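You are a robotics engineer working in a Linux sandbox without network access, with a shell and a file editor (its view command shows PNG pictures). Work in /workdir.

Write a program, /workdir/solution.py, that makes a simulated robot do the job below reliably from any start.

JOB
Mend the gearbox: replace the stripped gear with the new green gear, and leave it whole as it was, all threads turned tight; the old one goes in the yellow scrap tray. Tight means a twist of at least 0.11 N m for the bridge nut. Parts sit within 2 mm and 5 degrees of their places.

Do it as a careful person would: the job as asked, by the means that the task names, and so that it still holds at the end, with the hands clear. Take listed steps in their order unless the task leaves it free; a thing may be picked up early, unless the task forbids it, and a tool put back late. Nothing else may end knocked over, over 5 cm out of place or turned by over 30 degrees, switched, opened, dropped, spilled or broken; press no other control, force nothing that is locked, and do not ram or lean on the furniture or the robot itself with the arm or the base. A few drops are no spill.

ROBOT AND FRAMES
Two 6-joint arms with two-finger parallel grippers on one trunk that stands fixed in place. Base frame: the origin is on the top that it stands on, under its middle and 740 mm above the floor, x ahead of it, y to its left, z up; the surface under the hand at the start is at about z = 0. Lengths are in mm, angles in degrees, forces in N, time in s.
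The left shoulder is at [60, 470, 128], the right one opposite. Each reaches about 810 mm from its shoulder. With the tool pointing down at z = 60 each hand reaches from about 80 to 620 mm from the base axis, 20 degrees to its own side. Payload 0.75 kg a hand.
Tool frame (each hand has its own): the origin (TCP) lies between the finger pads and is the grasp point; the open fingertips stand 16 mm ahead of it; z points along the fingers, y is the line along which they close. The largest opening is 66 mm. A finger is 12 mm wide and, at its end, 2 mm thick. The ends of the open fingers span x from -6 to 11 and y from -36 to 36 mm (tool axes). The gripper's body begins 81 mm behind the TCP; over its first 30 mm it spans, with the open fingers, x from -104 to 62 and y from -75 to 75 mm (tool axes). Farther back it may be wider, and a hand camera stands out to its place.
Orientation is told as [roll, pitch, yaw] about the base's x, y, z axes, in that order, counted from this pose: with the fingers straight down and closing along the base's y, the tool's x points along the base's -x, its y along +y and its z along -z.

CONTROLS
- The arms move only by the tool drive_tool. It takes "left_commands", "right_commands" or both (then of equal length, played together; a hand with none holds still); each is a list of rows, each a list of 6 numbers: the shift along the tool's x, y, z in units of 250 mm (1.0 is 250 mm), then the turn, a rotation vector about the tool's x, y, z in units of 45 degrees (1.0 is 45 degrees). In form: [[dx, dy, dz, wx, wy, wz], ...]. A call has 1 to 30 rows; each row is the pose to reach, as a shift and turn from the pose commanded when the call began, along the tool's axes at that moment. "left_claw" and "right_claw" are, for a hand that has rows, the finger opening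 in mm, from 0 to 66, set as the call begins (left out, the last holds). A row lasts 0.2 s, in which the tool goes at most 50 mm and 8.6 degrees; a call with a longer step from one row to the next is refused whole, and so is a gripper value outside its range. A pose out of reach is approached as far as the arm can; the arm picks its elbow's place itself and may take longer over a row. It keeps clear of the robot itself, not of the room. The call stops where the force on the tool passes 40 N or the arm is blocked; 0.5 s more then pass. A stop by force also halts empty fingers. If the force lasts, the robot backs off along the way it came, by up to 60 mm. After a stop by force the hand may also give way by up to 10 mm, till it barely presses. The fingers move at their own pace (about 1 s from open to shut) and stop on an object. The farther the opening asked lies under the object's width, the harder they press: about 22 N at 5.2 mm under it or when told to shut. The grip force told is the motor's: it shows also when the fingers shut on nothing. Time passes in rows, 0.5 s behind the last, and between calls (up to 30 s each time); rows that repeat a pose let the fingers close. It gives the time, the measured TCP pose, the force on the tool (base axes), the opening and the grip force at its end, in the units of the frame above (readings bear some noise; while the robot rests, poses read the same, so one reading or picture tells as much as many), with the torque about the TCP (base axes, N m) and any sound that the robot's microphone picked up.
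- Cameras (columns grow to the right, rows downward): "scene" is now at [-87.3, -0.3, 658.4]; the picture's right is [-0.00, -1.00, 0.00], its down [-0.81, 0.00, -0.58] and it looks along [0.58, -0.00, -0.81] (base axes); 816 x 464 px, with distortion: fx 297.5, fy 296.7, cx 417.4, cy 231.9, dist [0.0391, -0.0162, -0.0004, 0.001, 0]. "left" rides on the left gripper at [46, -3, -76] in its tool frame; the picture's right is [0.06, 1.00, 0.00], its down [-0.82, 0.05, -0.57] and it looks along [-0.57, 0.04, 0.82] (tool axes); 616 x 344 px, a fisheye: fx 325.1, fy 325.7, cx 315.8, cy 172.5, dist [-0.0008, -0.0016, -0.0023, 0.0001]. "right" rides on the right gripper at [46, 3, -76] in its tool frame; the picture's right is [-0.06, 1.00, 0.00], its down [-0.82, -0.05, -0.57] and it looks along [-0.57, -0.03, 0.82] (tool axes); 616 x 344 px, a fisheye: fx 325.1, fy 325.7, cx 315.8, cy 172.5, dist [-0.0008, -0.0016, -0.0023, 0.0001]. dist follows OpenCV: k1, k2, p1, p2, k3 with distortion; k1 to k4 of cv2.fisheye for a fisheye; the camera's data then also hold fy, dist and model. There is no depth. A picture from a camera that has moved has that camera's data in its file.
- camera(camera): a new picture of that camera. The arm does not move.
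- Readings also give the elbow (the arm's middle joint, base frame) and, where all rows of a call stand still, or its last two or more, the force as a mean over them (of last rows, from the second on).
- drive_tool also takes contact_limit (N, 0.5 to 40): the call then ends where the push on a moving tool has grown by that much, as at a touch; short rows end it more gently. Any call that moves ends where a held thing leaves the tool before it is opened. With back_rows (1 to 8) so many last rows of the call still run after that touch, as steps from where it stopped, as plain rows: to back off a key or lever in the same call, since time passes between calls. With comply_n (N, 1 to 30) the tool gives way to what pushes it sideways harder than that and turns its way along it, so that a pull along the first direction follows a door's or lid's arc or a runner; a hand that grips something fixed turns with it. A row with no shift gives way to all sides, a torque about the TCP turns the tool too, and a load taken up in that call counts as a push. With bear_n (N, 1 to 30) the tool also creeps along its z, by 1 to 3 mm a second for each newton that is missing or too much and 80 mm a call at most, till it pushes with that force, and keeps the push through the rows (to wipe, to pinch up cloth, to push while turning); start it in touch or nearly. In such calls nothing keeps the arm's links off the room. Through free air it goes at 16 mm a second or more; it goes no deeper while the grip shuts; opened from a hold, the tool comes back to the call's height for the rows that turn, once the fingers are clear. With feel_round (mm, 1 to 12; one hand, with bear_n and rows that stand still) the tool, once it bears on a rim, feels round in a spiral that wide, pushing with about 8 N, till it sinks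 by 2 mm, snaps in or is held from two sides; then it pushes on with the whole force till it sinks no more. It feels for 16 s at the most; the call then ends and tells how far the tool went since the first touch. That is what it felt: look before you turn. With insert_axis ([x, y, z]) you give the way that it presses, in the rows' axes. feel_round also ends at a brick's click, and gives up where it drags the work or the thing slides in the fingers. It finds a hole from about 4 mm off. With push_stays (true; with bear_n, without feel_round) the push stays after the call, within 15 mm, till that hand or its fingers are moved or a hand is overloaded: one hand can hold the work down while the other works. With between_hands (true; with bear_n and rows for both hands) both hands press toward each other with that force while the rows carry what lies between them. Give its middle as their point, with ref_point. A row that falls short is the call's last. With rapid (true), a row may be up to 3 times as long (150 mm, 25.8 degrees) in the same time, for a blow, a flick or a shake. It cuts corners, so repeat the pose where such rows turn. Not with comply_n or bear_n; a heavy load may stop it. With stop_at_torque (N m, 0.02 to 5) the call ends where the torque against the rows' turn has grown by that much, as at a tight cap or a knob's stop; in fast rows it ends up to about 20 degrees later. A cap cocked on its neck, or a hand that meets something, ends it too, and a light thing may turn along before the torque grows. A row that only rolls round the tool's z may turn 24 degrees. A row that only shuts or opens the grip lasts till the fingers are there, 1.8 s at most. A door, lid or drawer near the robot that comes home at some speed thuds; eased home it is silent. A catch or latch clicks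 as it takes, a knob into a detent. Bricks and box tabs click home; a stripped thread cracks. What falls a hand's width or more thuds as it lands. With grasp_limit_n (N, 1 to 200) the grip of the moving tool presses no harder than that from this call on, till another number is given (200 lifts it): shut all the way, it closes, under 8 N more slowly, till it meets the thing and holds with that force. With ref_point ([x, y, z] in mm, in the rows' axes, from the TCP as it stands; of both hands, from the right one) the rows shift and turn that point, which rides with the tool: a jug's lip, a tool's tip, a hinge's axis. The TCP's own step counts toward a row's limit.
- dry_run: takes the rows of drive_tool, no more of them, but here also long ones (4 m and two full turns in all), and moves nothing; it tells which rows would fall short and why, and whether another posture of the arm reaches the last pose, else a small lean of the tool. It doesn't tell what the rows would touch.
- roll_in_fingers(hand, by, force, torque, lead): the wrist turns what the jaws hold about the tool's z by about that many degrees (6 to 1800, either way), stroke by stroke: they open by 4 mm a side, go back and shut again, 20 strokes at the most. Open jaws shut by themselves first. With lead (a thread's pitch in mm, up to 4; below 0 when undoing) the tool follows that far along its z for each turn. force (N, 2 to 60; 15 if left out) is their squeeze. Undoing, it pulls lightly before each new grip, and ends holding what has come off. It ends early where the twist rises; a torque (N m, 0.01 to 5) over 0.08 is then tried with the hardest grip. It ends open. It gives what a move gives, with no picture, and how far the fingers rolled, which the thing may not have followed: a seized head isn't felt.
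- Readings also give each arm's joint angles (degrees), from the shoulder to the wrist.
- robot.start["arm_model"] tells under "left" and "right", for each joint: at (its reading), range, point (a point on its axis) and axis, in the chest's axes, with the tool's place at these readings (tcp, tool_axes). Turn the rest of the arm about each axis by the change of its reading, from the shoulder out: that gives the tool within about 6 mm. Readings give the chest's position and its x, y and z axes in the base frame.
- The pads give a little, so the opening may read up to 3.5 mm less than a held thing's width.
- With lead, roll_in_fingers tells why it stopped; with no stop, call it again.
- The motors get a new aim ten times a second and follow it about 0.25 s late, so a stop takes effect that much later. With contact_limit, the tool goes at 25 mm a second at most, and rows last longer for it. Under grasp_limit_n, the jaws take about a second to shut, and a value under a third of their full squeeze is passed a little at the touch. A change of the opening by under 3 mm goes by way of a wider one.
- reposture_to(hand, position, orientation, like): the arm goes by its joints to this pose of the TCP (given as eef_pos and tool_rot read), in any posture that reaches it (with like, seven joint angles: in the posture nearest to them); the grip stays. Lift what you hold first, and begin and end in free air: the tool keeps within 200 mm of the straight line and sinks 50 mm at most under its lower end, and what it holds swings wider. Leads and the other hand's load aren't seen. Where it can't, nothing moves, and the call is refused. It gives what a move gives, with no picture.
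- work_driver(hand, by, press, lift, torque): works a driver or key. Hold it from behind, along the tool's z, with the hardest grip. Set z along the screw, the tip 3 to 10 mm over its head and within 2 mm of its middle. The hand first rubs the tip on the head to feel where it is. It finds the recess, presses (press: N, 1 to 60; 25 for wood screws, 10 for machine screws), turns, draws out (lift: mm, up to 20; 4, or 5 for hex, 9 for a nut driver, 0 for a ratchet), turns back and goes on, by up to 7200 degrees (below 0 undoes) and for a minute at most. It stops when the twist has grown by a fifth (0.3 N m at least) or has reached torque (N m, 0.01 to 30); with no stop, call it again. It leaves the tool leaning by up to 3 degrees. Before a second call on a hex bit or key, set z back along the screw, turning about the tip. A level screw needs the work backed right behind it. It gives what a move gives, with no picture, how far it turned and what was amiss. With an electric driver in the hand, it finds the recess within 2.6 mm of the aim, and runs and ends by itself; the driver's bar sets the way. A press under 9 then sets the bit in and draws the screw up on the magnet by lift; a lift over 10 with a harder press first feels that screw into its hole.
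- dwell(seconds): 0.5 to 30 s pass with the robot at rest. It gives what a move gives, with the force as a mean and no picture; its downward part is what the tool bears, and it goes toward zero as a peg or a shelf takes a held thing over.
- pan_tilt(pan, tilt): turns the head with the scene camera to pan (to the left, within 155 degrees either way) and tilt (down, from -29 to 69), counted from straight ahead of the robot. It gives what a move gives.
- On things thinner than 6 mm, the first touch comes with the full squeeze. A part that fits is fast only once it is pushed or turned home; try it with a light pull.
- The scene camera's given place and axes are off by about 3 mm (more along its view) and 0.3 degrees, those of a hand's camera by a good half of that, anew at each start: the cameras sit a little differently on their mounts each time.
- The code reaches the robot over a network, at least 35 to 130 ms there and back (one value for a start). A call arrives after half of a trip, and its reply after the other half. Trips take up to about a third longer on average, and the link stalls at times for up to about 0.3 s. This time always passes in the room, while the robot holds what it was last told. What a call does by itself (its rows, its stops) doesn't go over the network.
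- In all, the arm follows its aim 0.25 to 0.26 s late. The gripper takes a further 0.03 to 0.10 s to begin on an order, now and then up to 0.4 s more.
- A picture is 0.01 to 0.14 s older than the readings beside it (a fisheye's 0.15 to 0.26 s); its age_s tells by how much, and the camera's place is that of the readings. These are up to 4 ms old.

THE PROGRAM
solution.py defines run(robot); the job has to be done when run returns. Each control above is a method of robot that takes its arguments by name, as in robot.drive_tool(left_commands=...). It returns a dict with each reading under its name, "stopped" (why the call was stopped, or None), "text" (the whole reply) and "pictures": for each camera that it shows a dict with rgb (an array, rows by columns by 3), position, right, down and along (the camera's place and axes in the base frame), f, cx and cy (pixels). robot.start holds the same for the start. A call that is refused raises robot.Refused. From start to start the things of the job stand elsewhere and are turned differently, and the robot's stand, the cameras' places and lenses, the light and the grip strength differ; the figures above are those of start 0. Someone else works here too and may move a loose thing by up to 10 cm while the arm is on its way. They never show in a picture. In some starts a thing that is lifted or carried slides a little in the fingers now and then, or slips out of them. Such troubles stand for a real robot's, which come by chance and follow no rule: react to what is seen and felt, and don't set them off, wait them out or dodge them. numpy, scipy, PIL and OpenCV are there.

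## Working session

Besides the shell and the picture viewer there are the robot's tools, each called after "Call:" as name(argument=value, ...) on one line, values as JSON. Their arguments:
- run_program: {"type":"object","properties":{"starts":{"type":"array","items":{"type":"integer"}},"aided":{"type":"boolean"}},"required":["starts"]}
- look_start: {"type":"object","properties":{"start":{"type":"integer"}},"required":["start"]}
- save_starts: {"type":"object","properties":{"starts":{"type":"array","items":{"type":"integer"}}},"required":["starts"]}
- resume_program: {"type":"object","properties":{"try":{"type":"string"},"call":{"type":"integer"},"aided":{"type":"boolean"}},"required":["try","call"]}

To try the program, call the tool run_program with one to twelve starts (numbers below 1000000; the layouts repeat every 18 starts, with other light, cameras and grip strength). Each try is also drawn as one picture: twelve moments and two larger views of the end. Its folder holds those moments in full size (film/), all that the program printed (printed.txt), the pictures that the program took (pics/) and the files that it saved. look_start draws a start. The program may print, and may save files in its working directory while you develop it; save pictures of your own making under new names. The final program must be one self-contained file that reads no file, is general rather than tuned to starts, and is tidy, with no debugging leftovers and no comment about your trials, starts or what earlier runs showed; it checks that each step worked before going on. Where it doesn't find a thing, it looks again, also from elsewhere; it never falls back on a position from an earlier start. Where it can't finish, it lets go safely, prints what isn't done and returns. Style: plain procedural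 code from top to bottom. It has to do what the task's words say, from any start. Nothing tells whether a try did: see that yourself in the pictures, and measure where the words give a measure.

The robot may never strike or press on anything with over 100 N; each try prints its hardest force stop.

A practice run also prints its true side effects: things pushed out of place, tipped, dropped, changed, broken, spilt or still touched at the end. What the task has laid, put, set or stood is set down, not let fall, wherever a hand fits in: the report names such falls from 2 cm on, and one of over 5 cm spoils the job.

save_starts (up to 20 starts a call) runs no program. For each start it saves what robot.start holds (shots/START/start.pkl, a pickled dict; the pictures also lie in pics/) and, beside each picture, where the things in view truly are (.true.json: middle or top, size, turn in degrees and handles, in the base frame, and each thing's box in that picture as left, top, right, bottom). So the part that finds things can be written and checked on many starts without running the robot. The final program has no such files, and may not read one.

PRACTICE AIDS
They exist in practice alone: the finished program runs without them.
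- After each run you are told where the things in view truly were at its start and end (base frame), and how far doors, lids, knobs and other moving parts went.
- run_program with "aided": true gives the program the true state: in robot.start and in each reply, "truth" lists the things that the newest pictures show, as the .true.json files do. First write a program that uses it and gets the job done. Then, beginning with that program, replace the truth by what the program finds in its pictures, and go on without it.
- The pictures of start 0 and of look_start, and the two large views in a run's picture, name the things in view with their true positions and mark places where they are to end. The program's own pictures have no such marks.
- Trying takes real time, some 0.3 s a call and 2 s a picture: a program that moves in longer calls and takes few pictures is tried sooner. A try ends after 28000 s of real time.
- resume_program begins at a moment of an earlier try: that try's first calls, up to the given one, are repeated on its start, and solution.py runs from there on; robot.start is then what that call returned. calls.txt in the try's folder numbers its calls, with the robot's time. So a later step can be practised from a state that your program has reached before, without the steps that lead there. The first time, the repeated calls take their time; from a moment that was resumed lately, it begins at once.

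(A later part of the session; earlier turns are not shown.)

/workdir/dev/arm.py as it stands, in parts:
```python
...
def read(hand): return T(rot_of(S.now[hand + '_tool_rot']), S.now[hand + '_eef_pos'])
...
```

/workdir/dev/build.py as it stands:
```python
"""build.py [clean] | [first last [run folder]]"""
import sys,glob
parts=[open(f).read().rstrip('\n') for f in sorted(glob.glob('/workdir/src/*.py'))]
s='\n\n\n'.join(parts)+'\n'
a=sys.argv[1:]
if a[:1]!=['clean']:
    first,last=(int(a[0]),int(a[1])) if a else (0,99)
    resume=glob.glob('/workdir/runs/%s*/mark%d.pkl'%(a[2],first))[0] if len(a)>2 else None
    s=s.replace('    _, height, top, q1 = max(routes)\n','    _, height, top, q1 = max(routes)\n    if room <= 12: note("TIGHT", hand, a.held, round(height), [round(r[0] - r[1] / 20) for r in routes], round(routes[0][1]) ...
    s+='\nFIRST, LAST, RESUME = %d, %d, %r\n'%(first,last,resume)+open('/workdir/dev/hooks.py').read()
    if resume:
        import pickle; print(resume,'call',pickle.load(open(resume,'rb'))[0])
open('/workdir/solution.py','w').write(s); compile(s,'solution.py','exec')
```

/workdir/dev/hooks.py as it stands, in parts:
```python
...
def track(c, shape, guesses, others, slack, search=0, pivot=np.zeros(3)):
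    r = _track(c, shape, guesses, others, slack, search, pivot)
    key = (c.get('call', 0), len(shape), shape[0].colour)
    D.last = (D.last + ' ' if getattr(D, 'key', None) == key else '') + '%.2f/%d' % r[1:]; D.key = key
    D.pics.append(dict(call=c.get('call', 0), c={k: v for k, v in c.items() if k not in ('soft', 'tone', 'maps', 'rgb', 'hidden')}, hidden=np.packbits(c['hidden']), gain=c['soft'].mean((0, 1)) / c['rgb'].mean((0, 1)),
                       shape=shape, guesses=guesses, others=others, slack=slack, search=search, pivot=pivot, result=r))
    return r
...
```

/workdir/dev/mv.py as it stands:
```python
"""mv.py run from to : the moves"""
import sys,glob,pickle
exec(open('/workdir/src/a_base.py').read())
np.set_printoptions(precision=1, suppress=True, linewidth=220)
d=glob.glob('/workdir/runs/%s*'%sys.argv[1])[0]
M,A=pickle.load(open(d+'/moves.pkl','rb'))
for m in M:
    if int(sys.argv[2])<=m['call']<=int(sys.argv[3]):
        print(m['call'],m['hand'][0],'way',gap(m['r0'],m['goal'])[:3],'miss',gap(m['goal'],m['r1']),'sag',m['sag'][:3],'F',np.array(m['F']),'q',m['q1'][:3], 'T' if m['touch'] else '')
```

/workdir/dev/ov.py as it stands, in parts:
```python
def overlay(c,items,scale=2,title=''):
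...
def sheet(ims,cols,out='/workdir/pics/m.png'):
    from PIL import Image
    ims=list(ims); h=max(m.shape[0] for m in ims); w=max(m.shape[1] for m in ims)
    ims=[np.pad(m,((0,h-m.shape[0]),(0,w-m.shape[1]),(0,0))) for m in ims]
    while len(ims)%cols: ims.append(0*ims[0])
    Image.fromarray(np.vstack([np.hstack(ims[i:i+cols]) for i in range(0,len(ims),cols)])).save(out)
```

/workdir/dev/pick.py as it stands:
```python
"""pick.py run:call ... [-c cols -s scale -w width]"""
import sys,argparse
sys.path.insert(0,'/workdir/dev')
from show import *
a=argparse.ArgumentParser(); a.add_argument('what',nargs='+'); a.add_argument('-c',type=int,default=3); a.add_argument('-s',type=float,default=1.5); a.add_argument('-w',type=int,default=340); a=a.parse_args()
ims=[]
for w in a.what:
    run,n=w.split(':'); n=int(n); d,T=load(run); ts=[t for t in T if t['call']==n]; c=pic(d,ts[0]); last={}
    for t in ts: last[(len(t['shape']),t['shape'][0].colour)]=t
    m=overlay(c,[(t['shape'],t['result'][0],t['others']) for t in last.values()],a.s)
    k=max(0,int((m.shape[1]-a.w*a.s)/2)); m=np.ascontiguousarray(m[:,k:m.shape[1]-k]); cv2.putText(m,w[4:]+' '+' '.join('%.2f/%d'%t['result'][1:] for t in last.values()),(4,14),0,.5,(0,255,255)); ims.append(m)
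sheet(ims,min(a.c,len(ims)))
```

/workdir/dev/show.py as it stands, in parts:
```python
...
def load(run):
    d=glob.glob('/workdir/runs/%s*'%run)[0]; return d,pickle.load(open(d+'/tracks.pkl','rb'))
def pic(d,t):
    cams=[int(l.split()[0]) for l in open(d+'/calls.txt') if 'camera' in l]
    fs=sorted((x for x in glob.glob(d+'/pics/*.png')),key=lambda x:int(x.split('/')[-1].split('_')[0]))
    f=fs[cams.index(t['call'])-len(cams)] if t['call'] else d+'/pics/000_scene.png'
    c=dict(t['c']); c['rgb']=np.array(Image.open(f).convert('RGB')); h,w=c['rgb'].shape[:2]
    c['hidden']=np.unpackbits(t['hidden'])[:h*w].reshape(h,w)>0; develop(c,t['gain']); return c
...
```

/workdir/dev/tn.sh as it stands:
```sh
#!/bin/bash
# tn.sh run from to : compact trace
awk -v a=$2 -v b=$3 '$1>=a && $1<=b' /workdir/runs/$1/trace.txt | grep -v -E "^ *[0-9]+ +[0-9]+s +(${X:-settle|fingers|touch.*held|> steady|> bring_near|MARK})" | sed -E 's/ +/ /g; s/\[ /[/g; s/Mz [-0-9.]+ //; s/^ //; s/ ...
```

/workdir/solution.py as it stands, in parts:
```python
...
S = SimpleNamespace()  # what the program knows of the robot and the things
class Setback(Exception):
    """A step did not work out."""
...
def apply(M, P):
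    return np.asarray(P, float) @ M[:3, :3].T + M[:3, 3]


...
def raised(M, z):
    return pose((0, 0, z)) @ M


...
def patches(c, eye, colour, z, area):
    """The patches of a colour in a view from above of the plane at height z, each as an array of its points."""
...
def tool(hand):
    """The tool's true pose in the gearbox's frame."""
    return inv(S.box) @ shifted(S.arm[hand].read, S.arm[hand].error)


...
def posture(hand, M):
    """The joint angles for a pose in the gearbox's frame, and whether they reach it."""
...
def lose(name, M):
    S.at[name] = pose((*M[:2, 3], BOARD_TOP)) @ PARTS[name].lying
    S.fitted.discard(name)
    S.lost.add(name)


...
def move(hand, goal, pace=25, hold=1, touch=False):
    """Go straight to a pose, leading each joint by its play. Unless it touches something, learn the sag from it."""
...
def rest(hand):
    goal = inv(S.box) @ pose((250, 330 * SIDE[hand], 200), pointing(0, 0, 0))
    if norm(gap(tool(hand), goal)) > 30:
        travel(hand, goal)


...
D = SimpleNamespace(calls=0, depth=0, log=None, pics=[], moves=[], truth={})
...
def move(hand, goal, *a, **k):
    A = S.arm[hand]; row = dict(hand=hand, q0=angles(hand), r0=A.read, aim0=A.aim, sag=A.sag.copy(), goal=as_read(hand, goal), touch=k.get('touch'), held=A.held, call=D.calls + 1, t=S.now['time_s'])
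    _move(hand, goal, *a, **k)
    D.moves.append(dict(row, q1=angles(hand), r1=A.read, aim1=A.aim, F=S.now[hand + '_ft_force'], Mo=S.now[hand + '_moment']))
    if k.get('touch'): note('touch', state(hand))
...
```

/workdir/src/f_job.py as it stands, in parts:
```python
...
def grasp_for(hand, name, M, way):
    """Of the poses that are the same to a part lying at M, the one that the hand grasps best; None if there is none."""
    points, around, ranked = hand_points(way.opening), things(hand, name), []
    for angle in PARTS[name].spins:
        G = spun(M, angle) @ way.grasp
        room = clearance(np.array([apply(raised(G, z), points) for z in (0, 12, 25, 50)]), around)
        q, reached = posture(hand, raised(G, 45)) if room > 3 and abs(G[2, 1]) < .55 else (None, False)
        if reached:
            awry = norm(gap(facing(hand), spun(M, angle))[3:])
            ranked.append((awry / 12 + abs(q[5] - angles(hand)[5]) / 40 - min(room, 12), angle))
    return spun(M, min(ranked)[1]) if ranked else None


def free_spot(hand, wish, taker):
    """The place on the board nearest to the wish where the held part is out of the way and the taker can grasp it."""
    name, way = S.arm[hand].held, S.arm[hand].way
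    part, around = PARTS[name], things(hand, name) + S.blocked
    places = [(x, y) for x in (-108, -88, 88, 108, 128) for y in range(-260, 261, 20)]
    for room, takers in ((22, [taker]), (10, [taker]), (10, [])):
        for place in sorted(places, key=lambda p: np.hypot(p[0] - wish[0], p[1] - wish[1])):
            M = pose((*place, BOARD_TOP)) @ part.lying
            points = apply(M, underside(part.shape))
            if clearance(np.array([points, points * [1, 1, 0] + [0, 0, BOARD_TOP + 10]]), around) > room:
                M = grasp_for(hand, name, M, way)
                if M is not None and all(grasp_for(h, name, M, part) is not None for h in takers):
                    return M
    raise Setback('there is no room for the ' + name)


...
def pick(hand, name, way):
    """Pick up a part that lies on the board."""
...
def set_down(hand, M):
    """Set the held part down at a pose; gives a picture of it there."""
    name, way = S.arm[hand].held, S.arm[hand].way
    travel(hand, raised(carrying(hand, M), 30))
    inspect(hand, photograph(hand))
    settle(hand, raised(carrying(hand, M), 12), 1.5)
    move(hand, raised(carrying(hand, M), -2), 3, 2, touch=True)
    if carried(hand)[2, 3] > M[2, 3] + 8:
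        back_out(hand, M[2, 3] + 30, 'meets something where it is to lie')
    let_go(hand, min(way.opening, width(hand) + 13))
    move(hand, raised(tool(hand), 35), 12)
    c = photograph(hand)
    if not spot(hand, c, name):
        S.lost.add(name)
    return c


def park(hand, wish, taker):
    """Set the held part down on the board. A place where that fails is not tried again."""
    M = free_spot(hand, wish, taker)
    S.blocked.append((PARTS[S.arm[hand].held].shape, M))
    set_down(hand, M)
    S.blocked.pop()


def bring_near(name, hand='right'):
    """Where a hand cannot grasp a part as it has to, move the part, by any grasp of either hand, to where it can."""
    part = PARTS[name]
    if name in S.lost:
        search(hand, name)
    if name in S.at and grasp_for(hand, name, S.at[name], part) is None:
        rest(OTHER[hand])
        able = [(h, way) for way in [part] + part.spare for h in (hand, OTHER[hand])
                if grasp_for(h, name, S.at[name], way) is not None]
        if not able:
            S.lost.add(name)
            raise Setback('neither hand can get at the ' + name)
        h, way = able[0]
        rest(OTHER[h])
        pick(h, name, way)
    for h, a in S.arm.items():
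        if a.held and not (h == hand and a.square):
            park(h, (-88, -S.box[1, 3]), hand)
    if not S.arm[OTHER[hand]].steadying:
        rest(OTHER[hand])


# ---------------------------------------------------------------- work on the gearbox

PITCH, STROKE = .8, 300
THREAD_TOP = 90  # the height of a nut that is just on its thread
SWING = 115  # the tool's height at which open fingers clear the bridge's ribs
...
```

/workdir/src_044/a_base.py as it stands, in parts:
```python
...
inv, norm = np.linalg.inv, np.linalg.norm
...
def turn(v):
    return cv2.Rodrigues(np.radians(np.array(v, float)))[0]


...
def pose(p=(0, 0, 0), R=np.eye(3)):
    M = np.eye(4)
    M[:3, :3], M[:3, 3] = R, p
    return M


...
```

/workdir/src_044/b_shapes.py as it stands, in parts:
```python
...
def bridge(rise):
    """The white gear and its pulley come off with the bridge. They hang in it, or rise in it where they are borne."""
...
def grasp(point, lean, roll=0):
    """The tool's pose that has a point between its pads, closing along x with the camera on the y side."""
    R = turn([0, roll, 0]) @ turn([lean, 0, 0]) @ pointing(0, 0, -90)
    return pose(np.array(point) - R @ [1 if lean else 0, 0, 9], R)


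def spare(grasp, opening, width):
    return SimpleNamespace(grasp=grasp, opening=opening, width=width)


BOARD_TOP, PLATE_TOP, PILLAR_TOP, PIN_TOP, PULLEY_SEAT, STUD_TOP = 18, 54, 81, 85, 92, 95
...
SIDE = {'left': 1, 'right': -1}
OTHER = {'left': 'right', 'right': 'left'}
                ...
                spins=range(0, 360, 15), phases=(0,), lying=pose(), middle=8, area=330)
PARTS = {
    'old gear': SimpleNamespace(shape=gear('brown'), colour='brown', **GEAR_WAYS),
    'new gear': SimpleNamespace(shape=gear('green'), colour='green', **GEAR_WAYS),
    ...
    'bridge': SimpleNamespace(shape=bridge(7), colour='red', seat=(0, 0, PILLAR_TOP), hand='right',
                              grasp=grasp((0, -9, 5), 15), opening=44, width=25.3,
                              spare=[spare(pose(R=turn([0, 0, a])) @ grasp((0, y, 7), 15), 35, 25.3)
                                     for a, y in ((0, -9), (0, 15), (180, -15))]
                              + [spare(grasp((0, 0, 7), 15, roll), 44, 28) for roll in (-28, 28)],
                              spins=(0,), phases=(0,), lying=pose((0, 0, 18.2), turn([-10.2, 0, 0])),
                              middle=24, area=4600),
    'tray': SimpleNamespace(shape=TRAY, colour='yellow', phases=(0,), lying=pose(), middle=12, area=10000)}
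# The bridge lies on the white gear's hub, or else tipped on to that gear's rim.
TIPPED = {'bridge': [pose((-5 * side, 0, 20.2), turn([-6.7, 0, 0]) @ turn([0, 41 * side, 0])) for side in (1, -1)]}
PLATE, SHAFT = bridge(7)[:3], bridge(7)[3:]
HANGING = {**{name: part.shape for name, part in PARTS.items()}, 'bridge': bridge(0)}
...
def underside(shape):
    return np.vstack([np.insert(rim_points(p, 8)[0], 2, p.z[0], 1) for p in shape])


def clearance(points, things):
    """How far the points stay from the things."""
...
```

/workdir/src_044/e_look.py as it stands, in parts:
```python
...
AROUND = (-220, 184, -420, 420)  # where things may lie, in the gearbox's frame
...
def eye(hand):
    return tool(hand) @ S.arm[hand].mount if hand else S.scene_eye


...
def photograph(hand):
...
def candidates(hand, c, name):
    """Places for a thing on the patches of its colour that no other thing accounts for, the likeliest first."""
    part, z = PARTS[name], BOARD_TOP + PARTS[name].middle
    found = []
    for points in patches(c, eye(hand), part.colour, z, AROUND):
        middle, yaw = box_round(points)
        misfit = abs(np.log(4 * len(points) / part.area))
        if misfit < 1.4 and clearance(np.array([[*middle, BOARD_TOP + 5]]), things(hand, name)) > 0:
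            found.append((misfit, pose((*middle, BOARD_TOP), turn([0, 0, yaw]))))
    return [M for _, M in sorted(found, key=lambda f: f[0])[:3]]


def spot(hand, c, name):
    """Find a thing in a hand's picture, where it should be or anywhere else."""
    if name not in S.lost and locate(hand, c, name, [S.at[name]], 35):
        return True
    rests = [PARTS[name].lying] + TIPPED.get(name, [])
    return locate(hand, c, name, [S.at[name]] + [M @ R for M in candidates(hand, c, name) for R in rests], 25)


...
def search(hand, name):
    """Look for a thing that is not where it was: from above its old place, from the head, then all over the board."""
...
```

```bash
cd /workdir && python3 dev/pick.py 048_start185:225 048_start185:235 048_start185:248 048_start185:254 -c 2 -s 1.3 -w 616 2>&1 | tail -3; python3 dev/mv.py 048_start185 216 224
```

```text
217 r way [ 0.  0. 51.] miss [ 1.2 -1.4 -3.2 -0.4 -0.  -0.2] sag [-0.7  1.4  0.8] F [ 0.6 -0.3 -2.4] q [61.8 12.7 91.2] 
219 r way [-0. -0. 36.] miss [ 1.  -0.5 -1.6 -0.1 -0.1  0.1] sag [-1.1  1.9  1.9] F [ 0.  -0.1 -1.7] q [61.8 11.7 85.9] 
224 r way [ -1.1   1.1 -44.6] miss [-1.7 -0.4  2.5  0.4  0.  -0.1] sag [-1.5  2.   2.5] F [0.2 0.6 2. ] q [61.8 12.5 93.8] 
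```

View /workdir/pics/m.png

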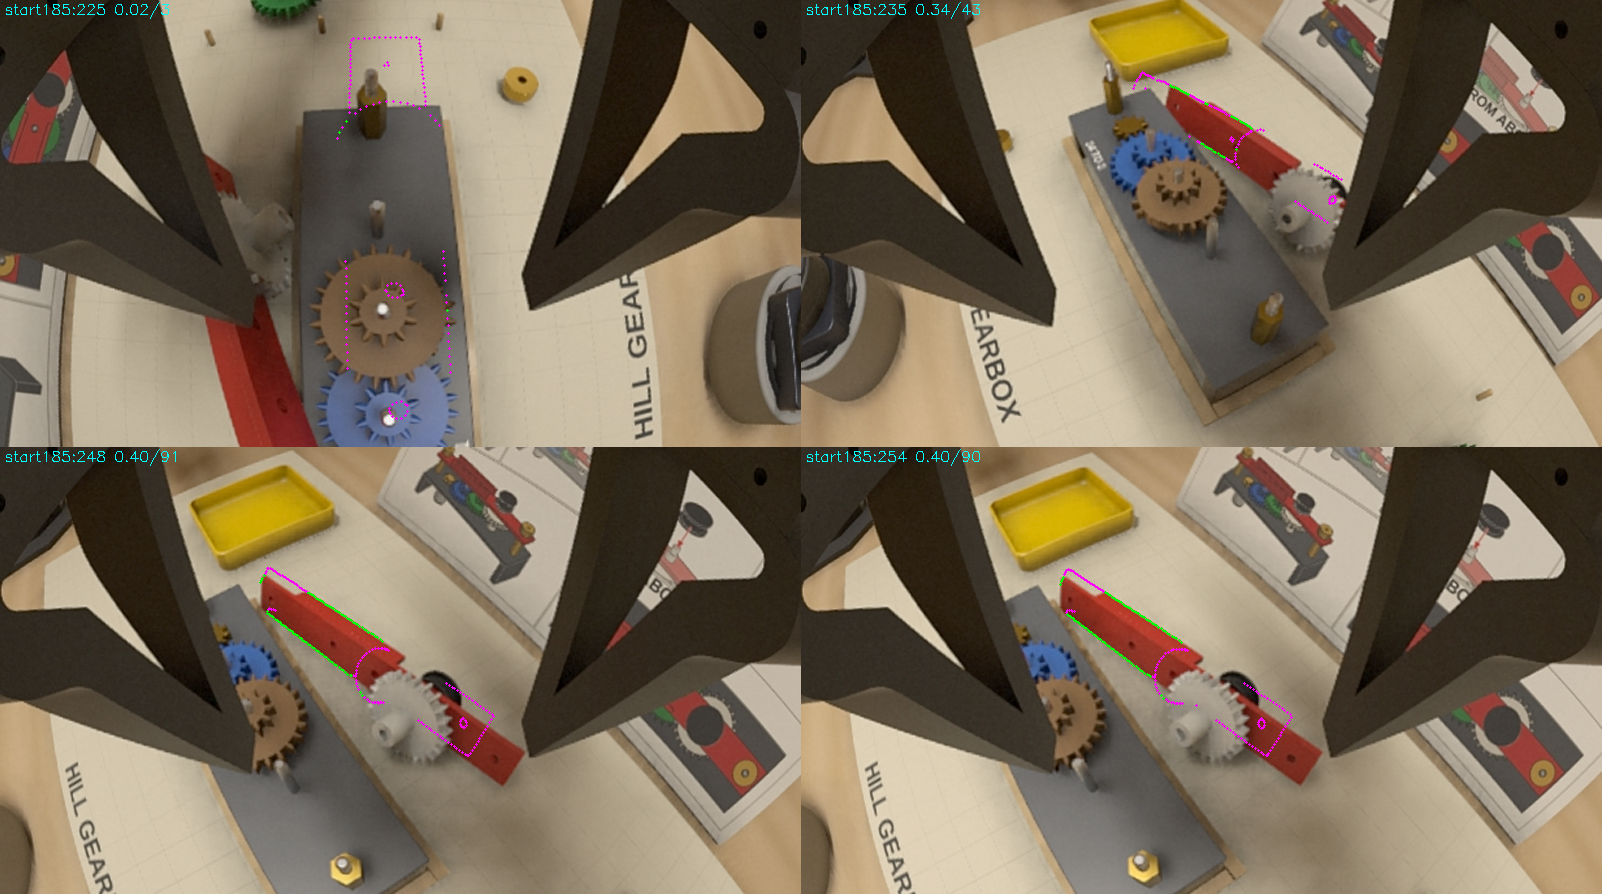

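```bash
cd /workdir && for d in runs/0[1-4]*; do if [ -f $d/trace.txt ] && grep -q "held thing left\|slipped" $d/trace.txt; then echo "== $d"; grep -n -A14 "SETBACK.*slipped" $d/trace.txt | grep -E "SETBACK.*slipped|TRUE" | cut -d- -f2- | cut -c1-190 | head -5; fi; done; grep -l "slipped" runs/*/printed.txt | wc -l; ls -d runs/*/ | wc -l; for d in runs/032* runs/031* runs/030*; do grep -H Setback $d/printed.txt; done
```

```text
== runs/025_start5
87: 105  170s  SETBACK the left nut slipped out of the fingers
 111  180s    TRUE bridge nut [-89, 141, 24] y62 t0
 114  183s   TRUE bridge nut [0, -90, 91] y-90 t0
== runs/026_start26
437: 530  706s  SETBACK the bridge slipped out of the fingers
 534  714s   TRUE white gear [87, -71, 42] y-90 t7; bearing bridge [87, -28, 45] y-89 t11; output pulley [86, -69, 63] y-90 t7
== runs/027_start10
87: 101  161s  SETBACK the left nut slipped out of the fingers
 110  178s   TRUE bridge nut [-85, 140, 24] y70 t0
 113  182s   TRUE bridge nut [-30, 153, 24] y80 t0; bridge nut [0, -90, 91] y-90 t0
== runs/027_start20
174: 210  338s  SETBACK the right nut slipped out of the fingers
 218  355s   TRUE green gear [40, -162, 30] y-119 t0; bridge nut [-9, -150, 24] y94 t0
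 221  359s   TRUE bridge nut [-89, 140, 24] y74 t0
== runs/027_start26
87: 111  166s  SETBACK the left nut slipped out of the fingers
 116  174s   TRUE bearing bridge [0, 1, 88] y-90 t0; bridge nut [-1, 92, 96] y69 t22
 121  178s   TRUE bridge nut [-1, 91, 96] y71 t0
 125  182s   TRUE bridge nut [0, -89, 91] y-90 t0
== runs/030_start18
285: 300  429s  SETBACK the bridge slipped out of the fingers
 308  445s   TRUE white gear [90, -85, 42] y-90 t6; bearing bridge [89, -42, 45] y-89 t11; output pulley [91, -83, 63] y-90 t6
== runs/030_start30
86:  96  152s  SETBACK the left nut slipped out of the fingers
 105  169s   TRUE bridge nut [-89, 158, 24] y78 t0
== runs/033_start122
556: 605  796s  SETBACK the bridge slipped out of the fingers
== runs/037_start143
282: 315  464s  SETBACK the bridge slipped out of the fingers
 323  480s   TRUE white gear [86, -83, 41] y-92 t4; bearing bridge [86, -41, 45] y-91 t11; output pulley [86, -82, 63] y-92 t4
== runs/037_start148
173: 205  317s  SETBACK the right nut slipped out of the fingers
 213  333s   TRUE bridge nut [-88, 142, 24] y88 t0; bridge nut [-87, -136, 24] y87 t0
== runs/037_start149
236: 271  409s  SETBACK the bridge slipped out of the fingers
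 274  411s   TRUE white gear [0, -42, 77] y-89 t0; bearing bridge [0, 0, 88] y-89 t0; output pulley [0, -42, 99] y-89 t0
259: 303  443s  SETBACK the bridge slipped out of the fingers
 306  445s   TRUE white gear [0, -42, 77] y-90 t0; bearing bridge [0, 0, 88] y-90 t0; output pulley [0, -42, 99] y-90 t0
== runs/038_start149
23: 280  412s  SETBACK the bridge slipped out of the fingers
 284  415s   TRUE white gear [0, -42, 77] y-91 t0; bearing bridge [0, 0, 88] y-90 t0; output pulley [0, -42, 99] y-91 t0
51: 309  436s  SETBACK the bridge slipped out of the fingers
== runs/039_start162
287: 305  458s  SETBACK the bridge slipped out of the fingers
 312  473s   TRUE white gear [104, -87, 40] y-72 t43; bearing bridge [105, -44, 43] y-80 t42; output pulley [118, -83, 56] y-72 t43
== runs/044_start176
86: 109  167s  SETBACK the left nut slipped out of the fingers
 118  184s   TRUE bridge nut [-88, 137, 24] y114 t0; stripped gear [0, -7, 66] y-90 t0
 121  188s   TRUE bridge nut [0, -90, 91] y-90 t0
== runs/044_start177
== runs/048_start185
215: 222  356s  SETBACK the bridge slipped out of the fingers
 225  358s   TRUE blue gear [0, 27, 62] y-89 t0; white gear [58, -40, 48] y-75 t108; bearing bridge [52, 3, 57] y-68 t109; output pulley [76, -30, 41] y-76 t108; stripped gear [0, -7, 66] y-
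 235  377s   TRUE white gear [71, -35, 42] y-90 t111; bearing bridge [77, 9, 34] y-76 t109; output pulley [91, -31, 34] y-90 t111
15
150
runs/032_start116/printed.txt:Setback: something is in the way of the left hand
runs/032_start117/printed.txt:Setback: the left nut is beside its stud
runs/031_start42/printed.txt:Setback: something is in the way of the left hand
runs/031_start42/printed.txt:Setback: something is in the way of the left hand
runs/030_start18/printed.txt:Setback: the bridge slipped out of the fingers
runs/030_start22/printed.txt:Setback: the fingers did not get hold of the right nut
runs/030_start22/printed.txt:Setback: the right nut is nowhere to be seen
runs/030_start22/printed.txt:Setback: the right nut is nowhere to be seen
runs/030_start22/printed.txt:Setback: the right nut is nowhere to be seen
runs/030_start22/printed.txt:Setback: the right nut is nowhere to be seen
runs/030_start30/printed.txt:Setback: the left nut slipped out of the fingers
```

```bash
cd /workdir && cat dev/tip.py | head -30; cat dev/ov.py | head -30; cat > dev/side.py <<'E'
import sys
sys.path.insert(0,'/workdir/dev')
from show import *
np.set_printoptions(precision=1,suppress=True,linewidth=200)
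d,T=load('048_start185'); ims=[]
for n in (235,242,248,254):
    t=[t for t in T if t['call']==n][0]; c=pic(d,t); E=inv(t['others'][0][1])
    R=turn([0,0,13])@turn([-3,0,0])@turn([0,109,0]); G=pose(np.array([77,9,34])-R@[0,0,7],R)
    for r in (0,7):
        M,s,k=track(c,bridge(r),[inv(E)@G],t['others'],(10,10,10,5,5,5),25)
        M,s,k=track(c,bridge(r),[M],t['others'],(10,10,10,5,5,5),0)
        W=E@M; yaw=np.degrees(np.arctan2(-W[0,1],W[1,1])); L=turn([0,0,-yaw])@W[:3,:3]
        print(n,r,round(s,2),k,W[:3,3],'yaw %.1f pitch %.1f roll %.1f'%(yaw,np.degrees(np.arcsin(L[2,1])),np.degrees(np.arctan2(L[0,2],L[0,0]))))
        if r==0: ims.append(overlay(c,[(bridge(r),M,t['others'])],1.3))
sheet(ims,2)
E
python3 dev/side.py
```

```text
import sys,time
sys.path.insert(0,'/workdir/dev')
from show import *
np.set_printoptions(precision=1,suppress=True,linewidth=200)
part=PARTS['bridge']
rests=[part.lying]+[pose((-5*s,0,20.2),turn([-6.7,0,0])@turn([0,41*s,0])) for s in (1,-1)]
d,T=load(sys.argv[1]); ims=[]
calls=[int(x) for x in sys.argv[2:]]
for n in calls:
    ts=[t for t in T if t['call']==n and len(t['shape'])==len(part.shape)]
    if not ts: continue
    c=pic(d,ts[0]); board=[M for s,M in ts[0]['others'] if len(s)==1 and s[0].colour==0][0]; eye=inv(board)
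    out=[];best=None
    for t in ts:
        G0=eye@t['guesses'][0]
        row=[]
        for R in rests:
            G=G0@inv(part.lying)@R
            slack=np.sqrt(np.array([[15,15,2.5],[1.5,1.5,10]])**2@G[:3,:3]**2).ravel()
            M,share,count=track(c,part.shape,[board@G],t['others'],slack,25)
            row.append('%.2f/%d'%(share,count))
            if share>.45 and (best is None or count>best[0]): best=(count,M,share)
        out.append(' '.join(row))
    if best:
        W=eye@best[1]
        print(n,' | '.join(out),apply(W,[0,0,7]),W[:3,2].round(2)*100)
        m=overlay(c,[(part.shape,best[1],ts[0]['others'])],1.3,str(n)); ims.append(m[:,140:-140])
    else: print(n,' | '.join(out))
sheet(ims[:6],3)
def overlay(c,items,scale=2,title=''):
    im=cv2.resize(np.clip(c['soft'],0,255).astype(np.uint8) if 0 else (255*(c['rgb']/255.)**.7).astype(np.uint8),None,fx=scale,fy=scale,interpolation=cv2.INTER_CUBIC)
    for shape,M,others in items:
        P,D,A,B=visible(c,shape,M,others)
        if len(P)<1: continue
        uv,n=drawn(c,M,P,D); off,w=find_edges(c,uv,n,A,B,2)
        for p,o,k in zip(uv,off,w):
            cv2.circle(im,tuple(np.rint((p+.5)*scale-.5).astype(int).tolist()),1,(0,255,0) if k>0 and abs(o)<1 else (255,0,255),-1)
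    if c['model']=='fisheye': im=np.ascontiguousarray(im[::-1,::-1])
    cv2.putText(im,title,(4,14),0,.5,(0,255,255))
    return im
def sheet(ims,cols,out='/workdir/pics/m.png'):
    from PIL import Image
    ims=list(ims); h=max(m.shape[0] for m in ims); w=max(m.shape[1] for m in ims)
    ims=[np.pad(m,((0,h-m.shape[0]),(0,w-m.shape[1]),(0,0))) for m in ims]
    while len(ims)%cols: ims.append(0*ims[0])
    Image.fromarray(np.vstack([np.hstack(ims[i:i+cols]) for i in range(0,len(ims),cols)])).save(out)
235 0 0.8 117 [72.3 11.3 32.5] yaw 14.0 pitch -2.1 roll 107.5
235 7 0.78 118 [72.4 11.4 32.4] yaw 14.0 pitch -2.1 roll 107.7
242 0 0.77 184 [70.4  6.8 35.5] yaw 14.5 pitch -1.4 roll 107.7
242 7 0.77 180 [70.4  6.8 35.5] yaw 14.5 pitch -1.4 roll 107.6
248 0 0.74 159 [70.6 11.6 31.8] yaw 14.5 pitch -1.5 roll 109.3
248 7 0.76 176 [70.1  7.  34.9] yaw 14.7 pitch -0.9 roll 108.2
254 0 0.75 167 [70.6 11.3 32.2] yaw 14.4 pitch -1.5 roll 109.4
254 7 0.75 177 [70.2  7.  35. ] yaw 14.8 pitch -0.9 roll 108.1
```

View /workdir/pics/m.png

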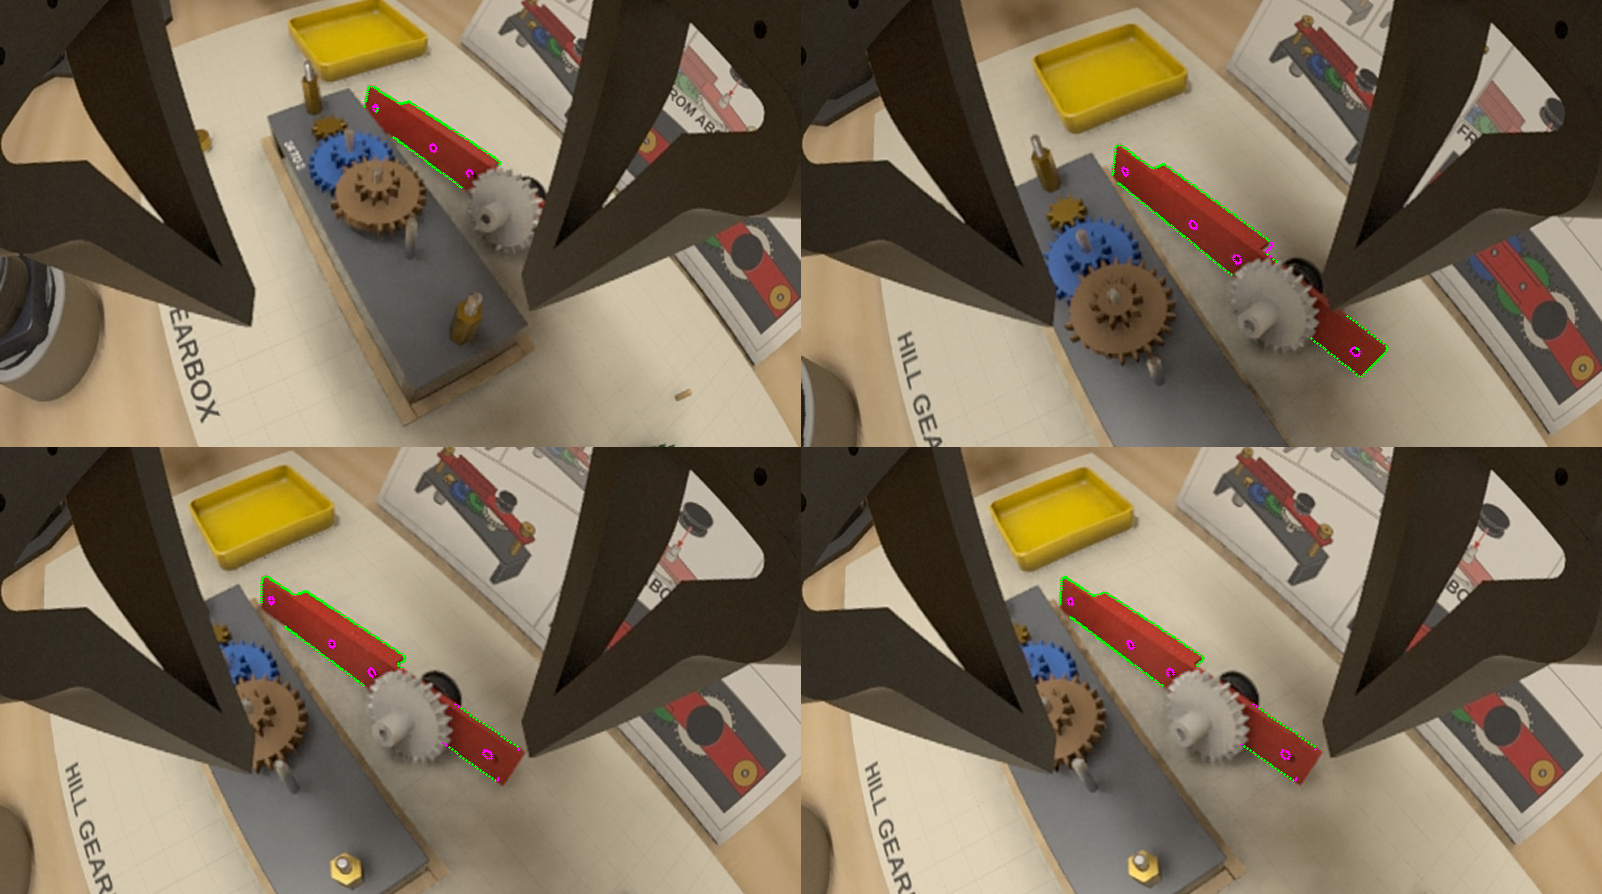

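```bash
cd /workdir && cp -r src src_048 && python3 - <<'E'
def rep(a,b):
    global s
    assert s.count(a)==1,a
    s=s.replace(a,b)
p='src/b_shapes.py'; s=open(p).read()
rep("""def spare(grasp, opening, width):
    return SimpleNamespace(grasp=grasp, opening=opening, width=width)
""",'''def spare(grasp, opening, width, lying=pose()):
    return SimpleNamespace(grasp=grasp, opening=opening, width=width, lying=lying)


def resting(x, z, pitch, roll):
    return pose((x, 0, z), turn([pitch, 0, 0]) @ turn([0, roll, 0]))
''')
rep("""PARTS = {
""","""# The bridge lies on the white gear's hub, or else tipped on to that gear's rim, or on its side.
ON_HUB = resting(0, 18.2, -10.2, 0)
TOPPLED = {'bridge': [resting(-5 * side, z, pitch, roll * side)
                      for z, pitch, roll in ((20.2, -6.7, 41), (18.3, -2, 109)) for side in (1, -1)]}
BRIDGE_SPARES = [*[spare(pose(R=turn([0, 0, yaw])) @ grasp((0, y, 7), 15), 35, 25.3, ON_HUB)
                   for yaw, y in ((0, -9), (0, 15), (180, -15))],
                 *[spare(grasp((0, 0, 7), 15, -28 * side), 44, 28, ON_HUB) for side in (1, -1)],
                 *[spare(grasp((-3 * side, 8, 7), 15, -90 * side), 32, 13.5, resting(0, 22.3, -7, 48 * side))
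                   for side in (1, -1)]]
PARTS = {
""")
rep("""                              grasp=grasp((0, -9, 5), 15), opening=44, width=25.3,
                              spare=[spare(pose(R=turn([0, 0, a])) @ grasp((0, y, 7), 15), 35, 25.3)
                                     for a, y in ((0, -9), (0, 15), (180, -15))]
                              + [spare(grasp((0, 0, 7), 15, roll), 44, 28) for roll in (-28, 28)],
                              spins=(0,), phases=(0,), lying=pose((0, 0, 18.2), turn([-10.2, 0, 0])),
                              middle=24, area=4600),
""","""                              grasp=grasp((0, -9, 5), 15), opening=44, width=25.3, spare=BRIDGE_SPARES,
                              spins=(0,), phases=(0,), lying=ON_HUB, middle=24, area=4600),
""")
rep("""# The bridge lies on the white gear's hub, or else tipped on to that gear's rim.
TIPPED = {'bridge': [pose((-5 * side, 0, 20.2), turn([-6.7, 0, 0]) @ turn([0, 41 * side, 0])) for side in (1, -1)]}
""","")
open(p,'w').write(s)

p='src/e_look.py'; s=open(p).read()
rep("TIPPED.get","TOPPLED.get")
rep("""    found = []
    for points in patches(c, eye(hand), part.colour, z, AROUND):
""","""    pieces, found = patches(c, eye(hand), part.colour, z, AROUND), []
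    if name == 'bridge' and len(pieces) > 1:  # its gear or pulley may hide its middle
        pieces.append(np.vstack(sorted(pieces, key=len)[-2:]))
    for points in pieces:
""")
open(p,'w').write(s)

p='src/f_job.py'; s=open(p).read()
rep("""        q, reached = posture(hand, raised(G, 45)) if room > 3 and abs(G[2, 1]) < .55 else (None, False)
""","""        level = abs(G[2, 1]) < .55 or S.arm[hand].held == name
        q, reached = posture(hand, raised(G, 45)) if room > 3 and level else (None, False)
""")
rep("""            M = pose((*place, BOARD_TOP)) @ part.lying
            points = apply(M, underside(part.shape))
            if clearance(np.array([points, points * [1, 1, 0] + [0, 0, BOARD_TOP + 10]]), around) > room:
                M = grasp_for(hand, name, M, way)
                if M is not None and all(grasp_for(h, name, M, part) is not None for h in takers):
                    return M
""","""            P = pose((*place, BOARD_TOP))
            points = apply(P @ way.lying, underside(part.shape))
            footprint = points * [1, 1, 0] + [0, 0, BOARD_TOP + 10]
            if clearance(np.vstack([points, footprint]), around) > room:
                M = grasp_for(hand, name, P @ way.lying, way)
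                if M is not None and all(grasp_for(h, name, P @ part.lying, part) is not None for h in takers):
                    return M
""")
rep("""    move(hand, raised(tool(hand), 35), 12)
    c = photograph(hand)
""","""    move(hand, tool(hand) @ pose((0, 0, -35)), 12)
    c = photograph(hand)
""")
a=s.index("    part = PARTS[name]\n    if name in S.lost:\n        search(hand, name)\n    if name in S.at and grasp_for"); b=s.index("# ---------------------------------------------------------------- work on the gearbox")
s=s[:a]+'''    part = PARTS[name]
    for _ in range(4):
        for h, a in S.arm.items():
            if a.held and not (h == hand and a.square):
                park(h, (-88, -S.box[1, 3]), hand)
        if name in S.lost:
            search(hand, name)
        if S.arm[hand].held or grasp_for(hand, name, S.at[name], part) is not None:
            if not S.arm[OTHER[hand]].steadying:
                rest(OTHER[hand])
            return
        rest(OTHER[hand])
        able = [(h, way) for way in [part] + part.spare for h in (hand, OTHER[hand])
                if grasp_for(h, name, S.at[name], way) is not None]
        if not able:
            S.lost.add(name)
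            break
        h, way = able[0]
        rest(OTHER[h])
        pick(h, name, way)
    raise Setback('the %s cannot be brought to where the %s hand gets at it' % (name, hand))


'''+s[b:]
open(p,'w').write(s)
E
cat > dev/fix230.py <<'E'
_b2 = begin
def begin(robot):
    _b2(robot); D.calls = 230
    moves, arms = pickle.load(open('/workdir/runs/048_start185/moves.pkl', 'rb'))
    for h in SIDE:
        m = [m for m in moves if m['hand'] == h and m['call'] <= 230][-1]
        S.arm[h].aim, S.arm[h].sag, S.arm[h].steadying = m['aim1'], m['sag'], False
    lose('bridge', pose((30, 20, 0)))
E
python3 dev/build.py 3 3 048_start185; cat dev/fix230.py >> solution.py
```

```text
/workdir/runs/048_start185/mark3.pkl call 206
```

Call:
resume_program(try="048_start185", call=230, aided=true)

```text
start 185: the program ran to its end; ended at 484 s after 78 calls; force stops 0; side effects: none; picture: runs/049_start185/film.png
truly, at the start (base frame, mm): blue gear middle [250.0, -13.0, 62.0], turned -90.0 degrees; green gear middle [304.0, -261.0, 30.0], turned 135.0 degrees; white gear middle [250.0, -82.0, 77.0], turned -90.0 degrees; bearing bridge middle [250.0, -40.0, 88.0], turned -90.0 degrees; bridge nut middle [250.0, 50.0, 91.0], turned -90.0 degrees; bridge nut middle [250.0, -130.0, 91.0], turned -90.0 degrees; output pulley middle [250.0, -82.0, 99.0], turned -90.0 degrees; stripped gear middle [250.0, -47.0, 66.0], turned -90.0 degrees; yellow scrap tray top [335.0, 175.0, 22.0], turned -90.0 degrees; yellow scrap tray middle [335.0, 175.0, 29.0], turned -90.0 degrees; gearbox frame middle [250.0, -40.0, 56.0], turned -90.0 degrees; motor pinion middle [250.0, 22.0, 59.0], turned to 0.0 degrees (shut 0.0, open 360.0); cream project board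 middle [265.0, -40.0, 16.0], turned -90.0 degrees; gearbox leaflet middle [542.0, -57.0, 133.0], turned -91.0 degrees
truly, at the end (base frame, mm): blue gear middle [250.0, -13.0, 62.0], turned -89.0 degrees; green gear middle [304.0, -261.0, 30.0], turned 135.0 degrees; white gear middle [341.0, -120.0, 42.0], turned -69.0 degrees; bearing bridge middle [340.0, -77.0, 44.0], turned -90.0 degrees; bridge nut middle [163.0, 100.0, 24.0], turned 79.0 degrees; bridge nut middle [163.0, -178.0, 24.0], turned 78.0 degrees; output pulley middle [341.0, -116.0, 63.0], turned -69.0 degrees; stripped gear middle [250.0, -47.0, 66.0], turned -92.0 degrees; yellow scrap tray top [335.0, 175.0, 22.0], turned -90.0 degrees; gearbox frame middle [250.0, -40.0, 56.0], turned -90.0 degrees; cream project board middle [265.0, -40.0, 16.0], turned -90.0 degrees; motor pinion middle [250.0, 22.0, 59.0], turned to -0.0 degrees (shut 0.0, open 360.0); gearbox leaflet middle [542.0, -57.0, 133.0], turned -91.0 degrees; yellow scrap tray middle [335.0, 175.0, 29.0], turned -90.0 degrees
truly, parts that move: motor pinion turns from 0 (shut) to 360 (open) degrees: 0 at the start, 0 to 0 on the way, -0 at the end
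time 483 calls 308
```

```bash
cd /workdir && X="centre|stroke|spin|fingers|watch" W=200 dev/tn.sh 049_start185 230 310 | cut -c1-200 | head -90
```

```text
231 MARK 3 call 231
231 STEP 3 take_off bridge
231 > search right bridge
235 travel right 66.0 -> [-16.7 -74.8 167.7] yaw 63.7 F[2.4 5. 0.1] w 65.9
236 TRUE   bearing bridge [77, 9, 34] y-76 t109; bridge nut [-87, 140, 24] y79 t0;  stripped gear [0, -7, 66] y-92 t0
236 locate right bridge 25.0 -> True 0.11/15 0.55/94 0.25/50 0.31/47 0.77/141 0.26/46 0.22/31 0.26/48 0.32/41 0.49/70 0.11/18 [71.5 6.7 34.2][-14.8 107.8 9.4]
236 > pick right bridge
238 travel right 32.0 -> [79.7 15.4 88.1] yaw -79.6 F[1.7 0.7 1.3] w 32.0
239 locate right bridge 35.0 -> True 0.78/62 [68.1 9.6 35.2][-15.3 107.7 8.2]
241 settle right 1.5 -> [76.1 17.9 67.2] yaw -80.1 F[0.2 0.1 1.2] w 32.0
242 locate right bridge 15.0 -> True 0.68/105 [68. 8.9 36.2][-14.6 107.8 9.3]
243 settle right 1.0 -> [77.1 16.3 61.2] yaw -80.1 F[4.4 4.9 0.4] w 32.0
245 locate right bridge 8.0 -> True 0.63/60 [68.5 8.8 37.5][-14.1 107.8 9.7]
248 settle right 1.2 3.0 -> [77.4 15.5 44.1] yaw -80.2 F[2. 1.7 -2.5] w 32.0
249 take right bridge -> [77. 15.1 44.3] yaw -80.3 F[0.2 1.3 0. ] w 10.4 held [68.5 8.8 37.5][-14.1 107.8 9.7]
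251 TRUE  bearing bridge [77, 9, 57] y-76 t104; 
251 inspect right -> 0.40/23 0.16/16 0.05/3 0.44/26 0.13/8 0.02/1 off [1.8 -0.8 0.1 0. 0.2 -0. ]
251 > set_down right
256 travel right -> [-88.1 5.8 84.3] yaw -80.5 F[0.1 0.6 2.3] w 10.4 held [-86.8 0.4 73. ][-6.5 47.4 -3.4]
257 TRUE  bearing bridge [-85, 1, 78] y-89 t42; 
257 inspect right -> 0.95/41 0.40/19 0.03/2 0.95/42 off [2.1 -0.7 0.1 -0.2 0.2 0.1]
258 settle right 1.5 -> [-88.3 5.8 65.4] yaw -79.9 F[0.1 0.5 1.8] w 10.4 held [-87.3 0.4 54.3][-6.3 47.6 -2.9]
259 touch [-87.5 5.8 50.8] yaw -79.9 F[-0.3 1.4 1.6] w 10.4 held [-86.4 0.4 39.7][-6.2 47.5 -2.9]
260 let_go right 23.4 -> [-87. 6.2 51.3] yaw -79.8 F[0.5 0.2 0.2] w 23.4
262 TRUE  bearing bridge [-84, 0, 42] y-89 t42; 
262 locate right bridge 35.0 -> True 0.67/59 [-90.4 3.3 44.6][-6.3 47.5 -1.5]
262 > pick right bridge
267 travel right 44.0 -> [-82.3 2.9 104.1] yaw -93.6 F[0.6 0.4 1.4] w 44.3
268 locate right bridge 35.0 -> True 0.68/93 [-89.6 1.2 39.7][-4.5 47.1 -0.4]
269 settle right 1.5 -> [-81.6 0. 76.2] yaw -93.5 F[0.1 0. 1.8] w 44.3
270 locate right bridge 15.0 -> True 0.69/108 [-91. -3.2 36.7][-4.5 46.7 -0.6]
271 settle right 1.0 -> [-82.7 -5.1 64.8] yaw -93.7 F[1.9 3.9 -0.6] w 44.3
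273 locate right bridge 8.0 -> True 0.66/85 [-90.5 -3.7 37.9][-3.1 46.6 -0.7]
274 settle right 1.2 3.0 -> [-82.4 -6.1 50.9] yaw -94.2 F[1.6 4.2 -1.1] w 44.3
275 take right bridge -> [-82.3 -5.9 50.9] yaw -94.3 F[0.7 3.4 0.1] w 28.1 held [-90.5 -3.7 37.9][-3.1 46.6 -0.7]
277 TRUE  bearing bridge [-84, -1, 65] y-89 t42; 
277 inspect right -> 0.51/56 0.42/46 0.39/43 0.52/57 off [-0.1 -1.3 -0.5 1.3 0. 0.1]
277 > set_down right
280 travel right -> [102.4 16.8 82.7] yaw -83.0 F[0.9 0.9 1.5] w 28.1 held [106.3 19.2 68.2][-9.9 0.5 0. ]
281 TRUE  bearing bridge [105, 24, 76] y-90 t10; 
281 inspect right -> 0.62/53 0.62/53 0.62/54 0.64/55 off [-0.3 -1.6 0. 1.1 0.1 -0.2]
282 settle right 1.5 -> [102.9 17.8 64.9] yaw -83.1 F[1.2 1. 1.1] w 28.1 held [107. 20.4 49.8][-10. 0.5 0.2]
283 touch [104. 17.4 52.5] yaw -83.2 F[0.4 1.3 3.9] w 28.1 held [108.3 19.9 37.4][-10.2 -0.2 -0.1]
284 let_go right 41.1 -> [103.5 16.9 51.1] yaw -83.3 F[-0.1 0.3 -0.3] w 41.0
286 TRUE  bearing bridge [109, 24, 44] y-89 t11; 
286 locate right bridge 35.0 -> True 0.76/119 [110.4 19.9 37.2][-11.8 0.5 0.4]
286 > pick right bridge
289 travel right 44.0 -> [110.3 11.6 99.5] yaw -89.6 F[-4.2 -5.8 -1.5] w 43.9
290 locate right bridge 35.0 -> True 0.80/103 [107.8 22. 37.3][-10.3 0.5 0.8]
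291 settle right 1.5 -> [108.3 12.4 73.3] yaw -89.5 F[4.8 6.6 0.2] w 43.9
292 locate right bridge 15.0 -> True 0.79/109 [108. 21.8 38. ][-9.8 0.8 0.8]
293 settle right 1.0 -> [108.7 12.2 68.5] yaw -89.5 F[4.4 6. -0.4] w 43.9
295 locate right bridge 8.0 -> True 0.82/93 [107.6 21.7 37.7][-10.4 1.2 1. ]
295 settle right 1.2 3.0 -> [108. 12.4 53.7] yaw -89.3 F[-1.4 -1.7 0.6] w 43.9
296 take right bridge -> [107.5 10.8 55.5] yaw -89.2 F[-4.2 -5.1 -1.6] w 25.6 held [107.6 21.7 37.7][-10.4 1.2 1. ]
298 TRUE  bearing bridge [107, 23, 68] y-89 t12; 
298 inspect right -> 0.78/76 0.80/78 0.81/79 0.78/76 off [0.2 -1.7 -0.3 0.4 -0.2 0.2]
298 > set_down right
301 travel right -> [88.4 -50.6 82.9] yaw -89.6 F[2.1 5. -1.5] w 25.6 held [88.2 -39. 67.7][-10. 0.1 0.1]
302 TRUE  bearing bridge [90, -37, 74] y-90 t11; 
302 inspect right -> 0.72/70 0.72/71 0.74/73 0.73/71 off [0.2 -1.9 -0.5 0.2 -0.3 0.2]
304 settle right 1.5 -> [87.2 -52.1 64.2] yaw -89.7 F[-2.6 -5.5 -0.2] w 25.6 held [87. -40.5 49. ][-10.4 0.2 0. ]
305 touch [88.1 -50.1 52.7] yaw -89.7 F[0.3 0.7 4.5] w 25.6 held [87.9 -38.3 37.6][-9.9 0. 0. ]
306 let_go right 38.6 -> [87.8 -49.8 52.7] yaw -89.8 F[0.7 1.7 -0.1] w 38.5
308 TRUE  bearing bridge [90, -37, 44] y-90 t11; 
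308 locate right bridge 35.0 -> True 0.77/98 [88.6 -38.6 38. ][-9.9 0.1 0. ]
```

```bash
cd /workdir && sed -i 's/-90 \* side), 32, 13.5, /-90 * side), 32, 11.5, /' src/b_shapes.py && for d in runs/048_*; do echo "== $d: $(grep -c TIGHT $d/trace.txt) tight, rock $(grep -c '> rock' $d/trace.txt), twist $(grep -c '> twist' $d/trace.txt), lower $(grep -c ' lower ' $d/trace.txt), search $(grep -c '> search' $d/trace.txt), steady $(grep -c 'touch.* w 4[12]\.' $d/trace.txt), REPLY $(grep -c REPLY $d/trace.txt)"; grep TIGHT $d/trace.txt | cut -c1-130 | awk '{$2="";print}'; done; grep -h "tray" runs/048_start187/trace.txt runs/048_start194/trace.txt | grep -o "^ *[0-9]* \|yellow scrap tray [^;]*" | paste - - | head -20
```

```text
== runs/048_start184: 0 tight, rock 0, twist 0, lower 10, search 0, steady 3, REPLY 2
== runs/048_start185: 0 tight, rock 0, twist 0, lower 0, search 6, steady 2, REPLY 1
== runs/048_start186: 0 tight, rock 0, twist 1, lower 10, search 0, steady 3, REPLY 2
== runs/048_start187: 0 tight, rock 0, twist 0, lower 9, search 1, steady 3, REPLY 2
== runs/048_start188: 0 tight, rock 0, twist 1, lower 11, search 0, steady 3, REPLY 2
== runs/048_start189: 0 tight, rock 0, twist 1, lower 10, search 0, steady 3, REPLY 2
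== runs/048_start190: 0 tight, rock 0, twist 0, lower 10, search 1, steady 4, REPLY 2
== runs/048_start191: 2 tight, rock 0, twist 1, lower 11, search 0, steady 3, REPLY 2
271  TIGHT right old gear 237 [-25, -26, -26, -26, -26, -20, -10, -4, -2, -2, -1] 117
285  TIGHT right None 203 [-1, -1, 0, 0, 0, 0, 2, 2, 2, 2, 2] 83
== runs/048_start192: 2 tight, rock 0, twist 0, lower 9, search 0, steady 3, REPLY 2
267  TIGHT right None 203 [-4, -4, -7, -7, -7, -7, -5, -3, -3, -2, 7] 83
286  TIGHT right new gear 243 [-25, -23, -25, -24, -25, -15, -8, 0, 2, 3, 5] 123
== runs/048_start193: 0 tight, rock 0, twist 1, lower 10, search 0, steady 3, REPLY 2
== runs/048_start194: 0 tight, rock 0, twist 0, lower 9, search 0, steady 3, REPLY 2
== runs/048_start195: 1 tight, rock 0, twist 0, lower 9, search 0, steady 4, REPLY 3
314  TIGHT right new gear 244 [-17, -17, -17, -17, -17, -15, -4, 3, 9, 9, 8] 124
   7 	yellow scrap tray [85, 215, 29] y-90 t0
 615 	 626 
yellow scrap tray [88, 214, 29] y-90 t0	   7 
yellow scrap tray [85, 215, 29] y-90 t0	 574 
 584 	yellow scrap tray [89, 215, 29] y-90 t0
```

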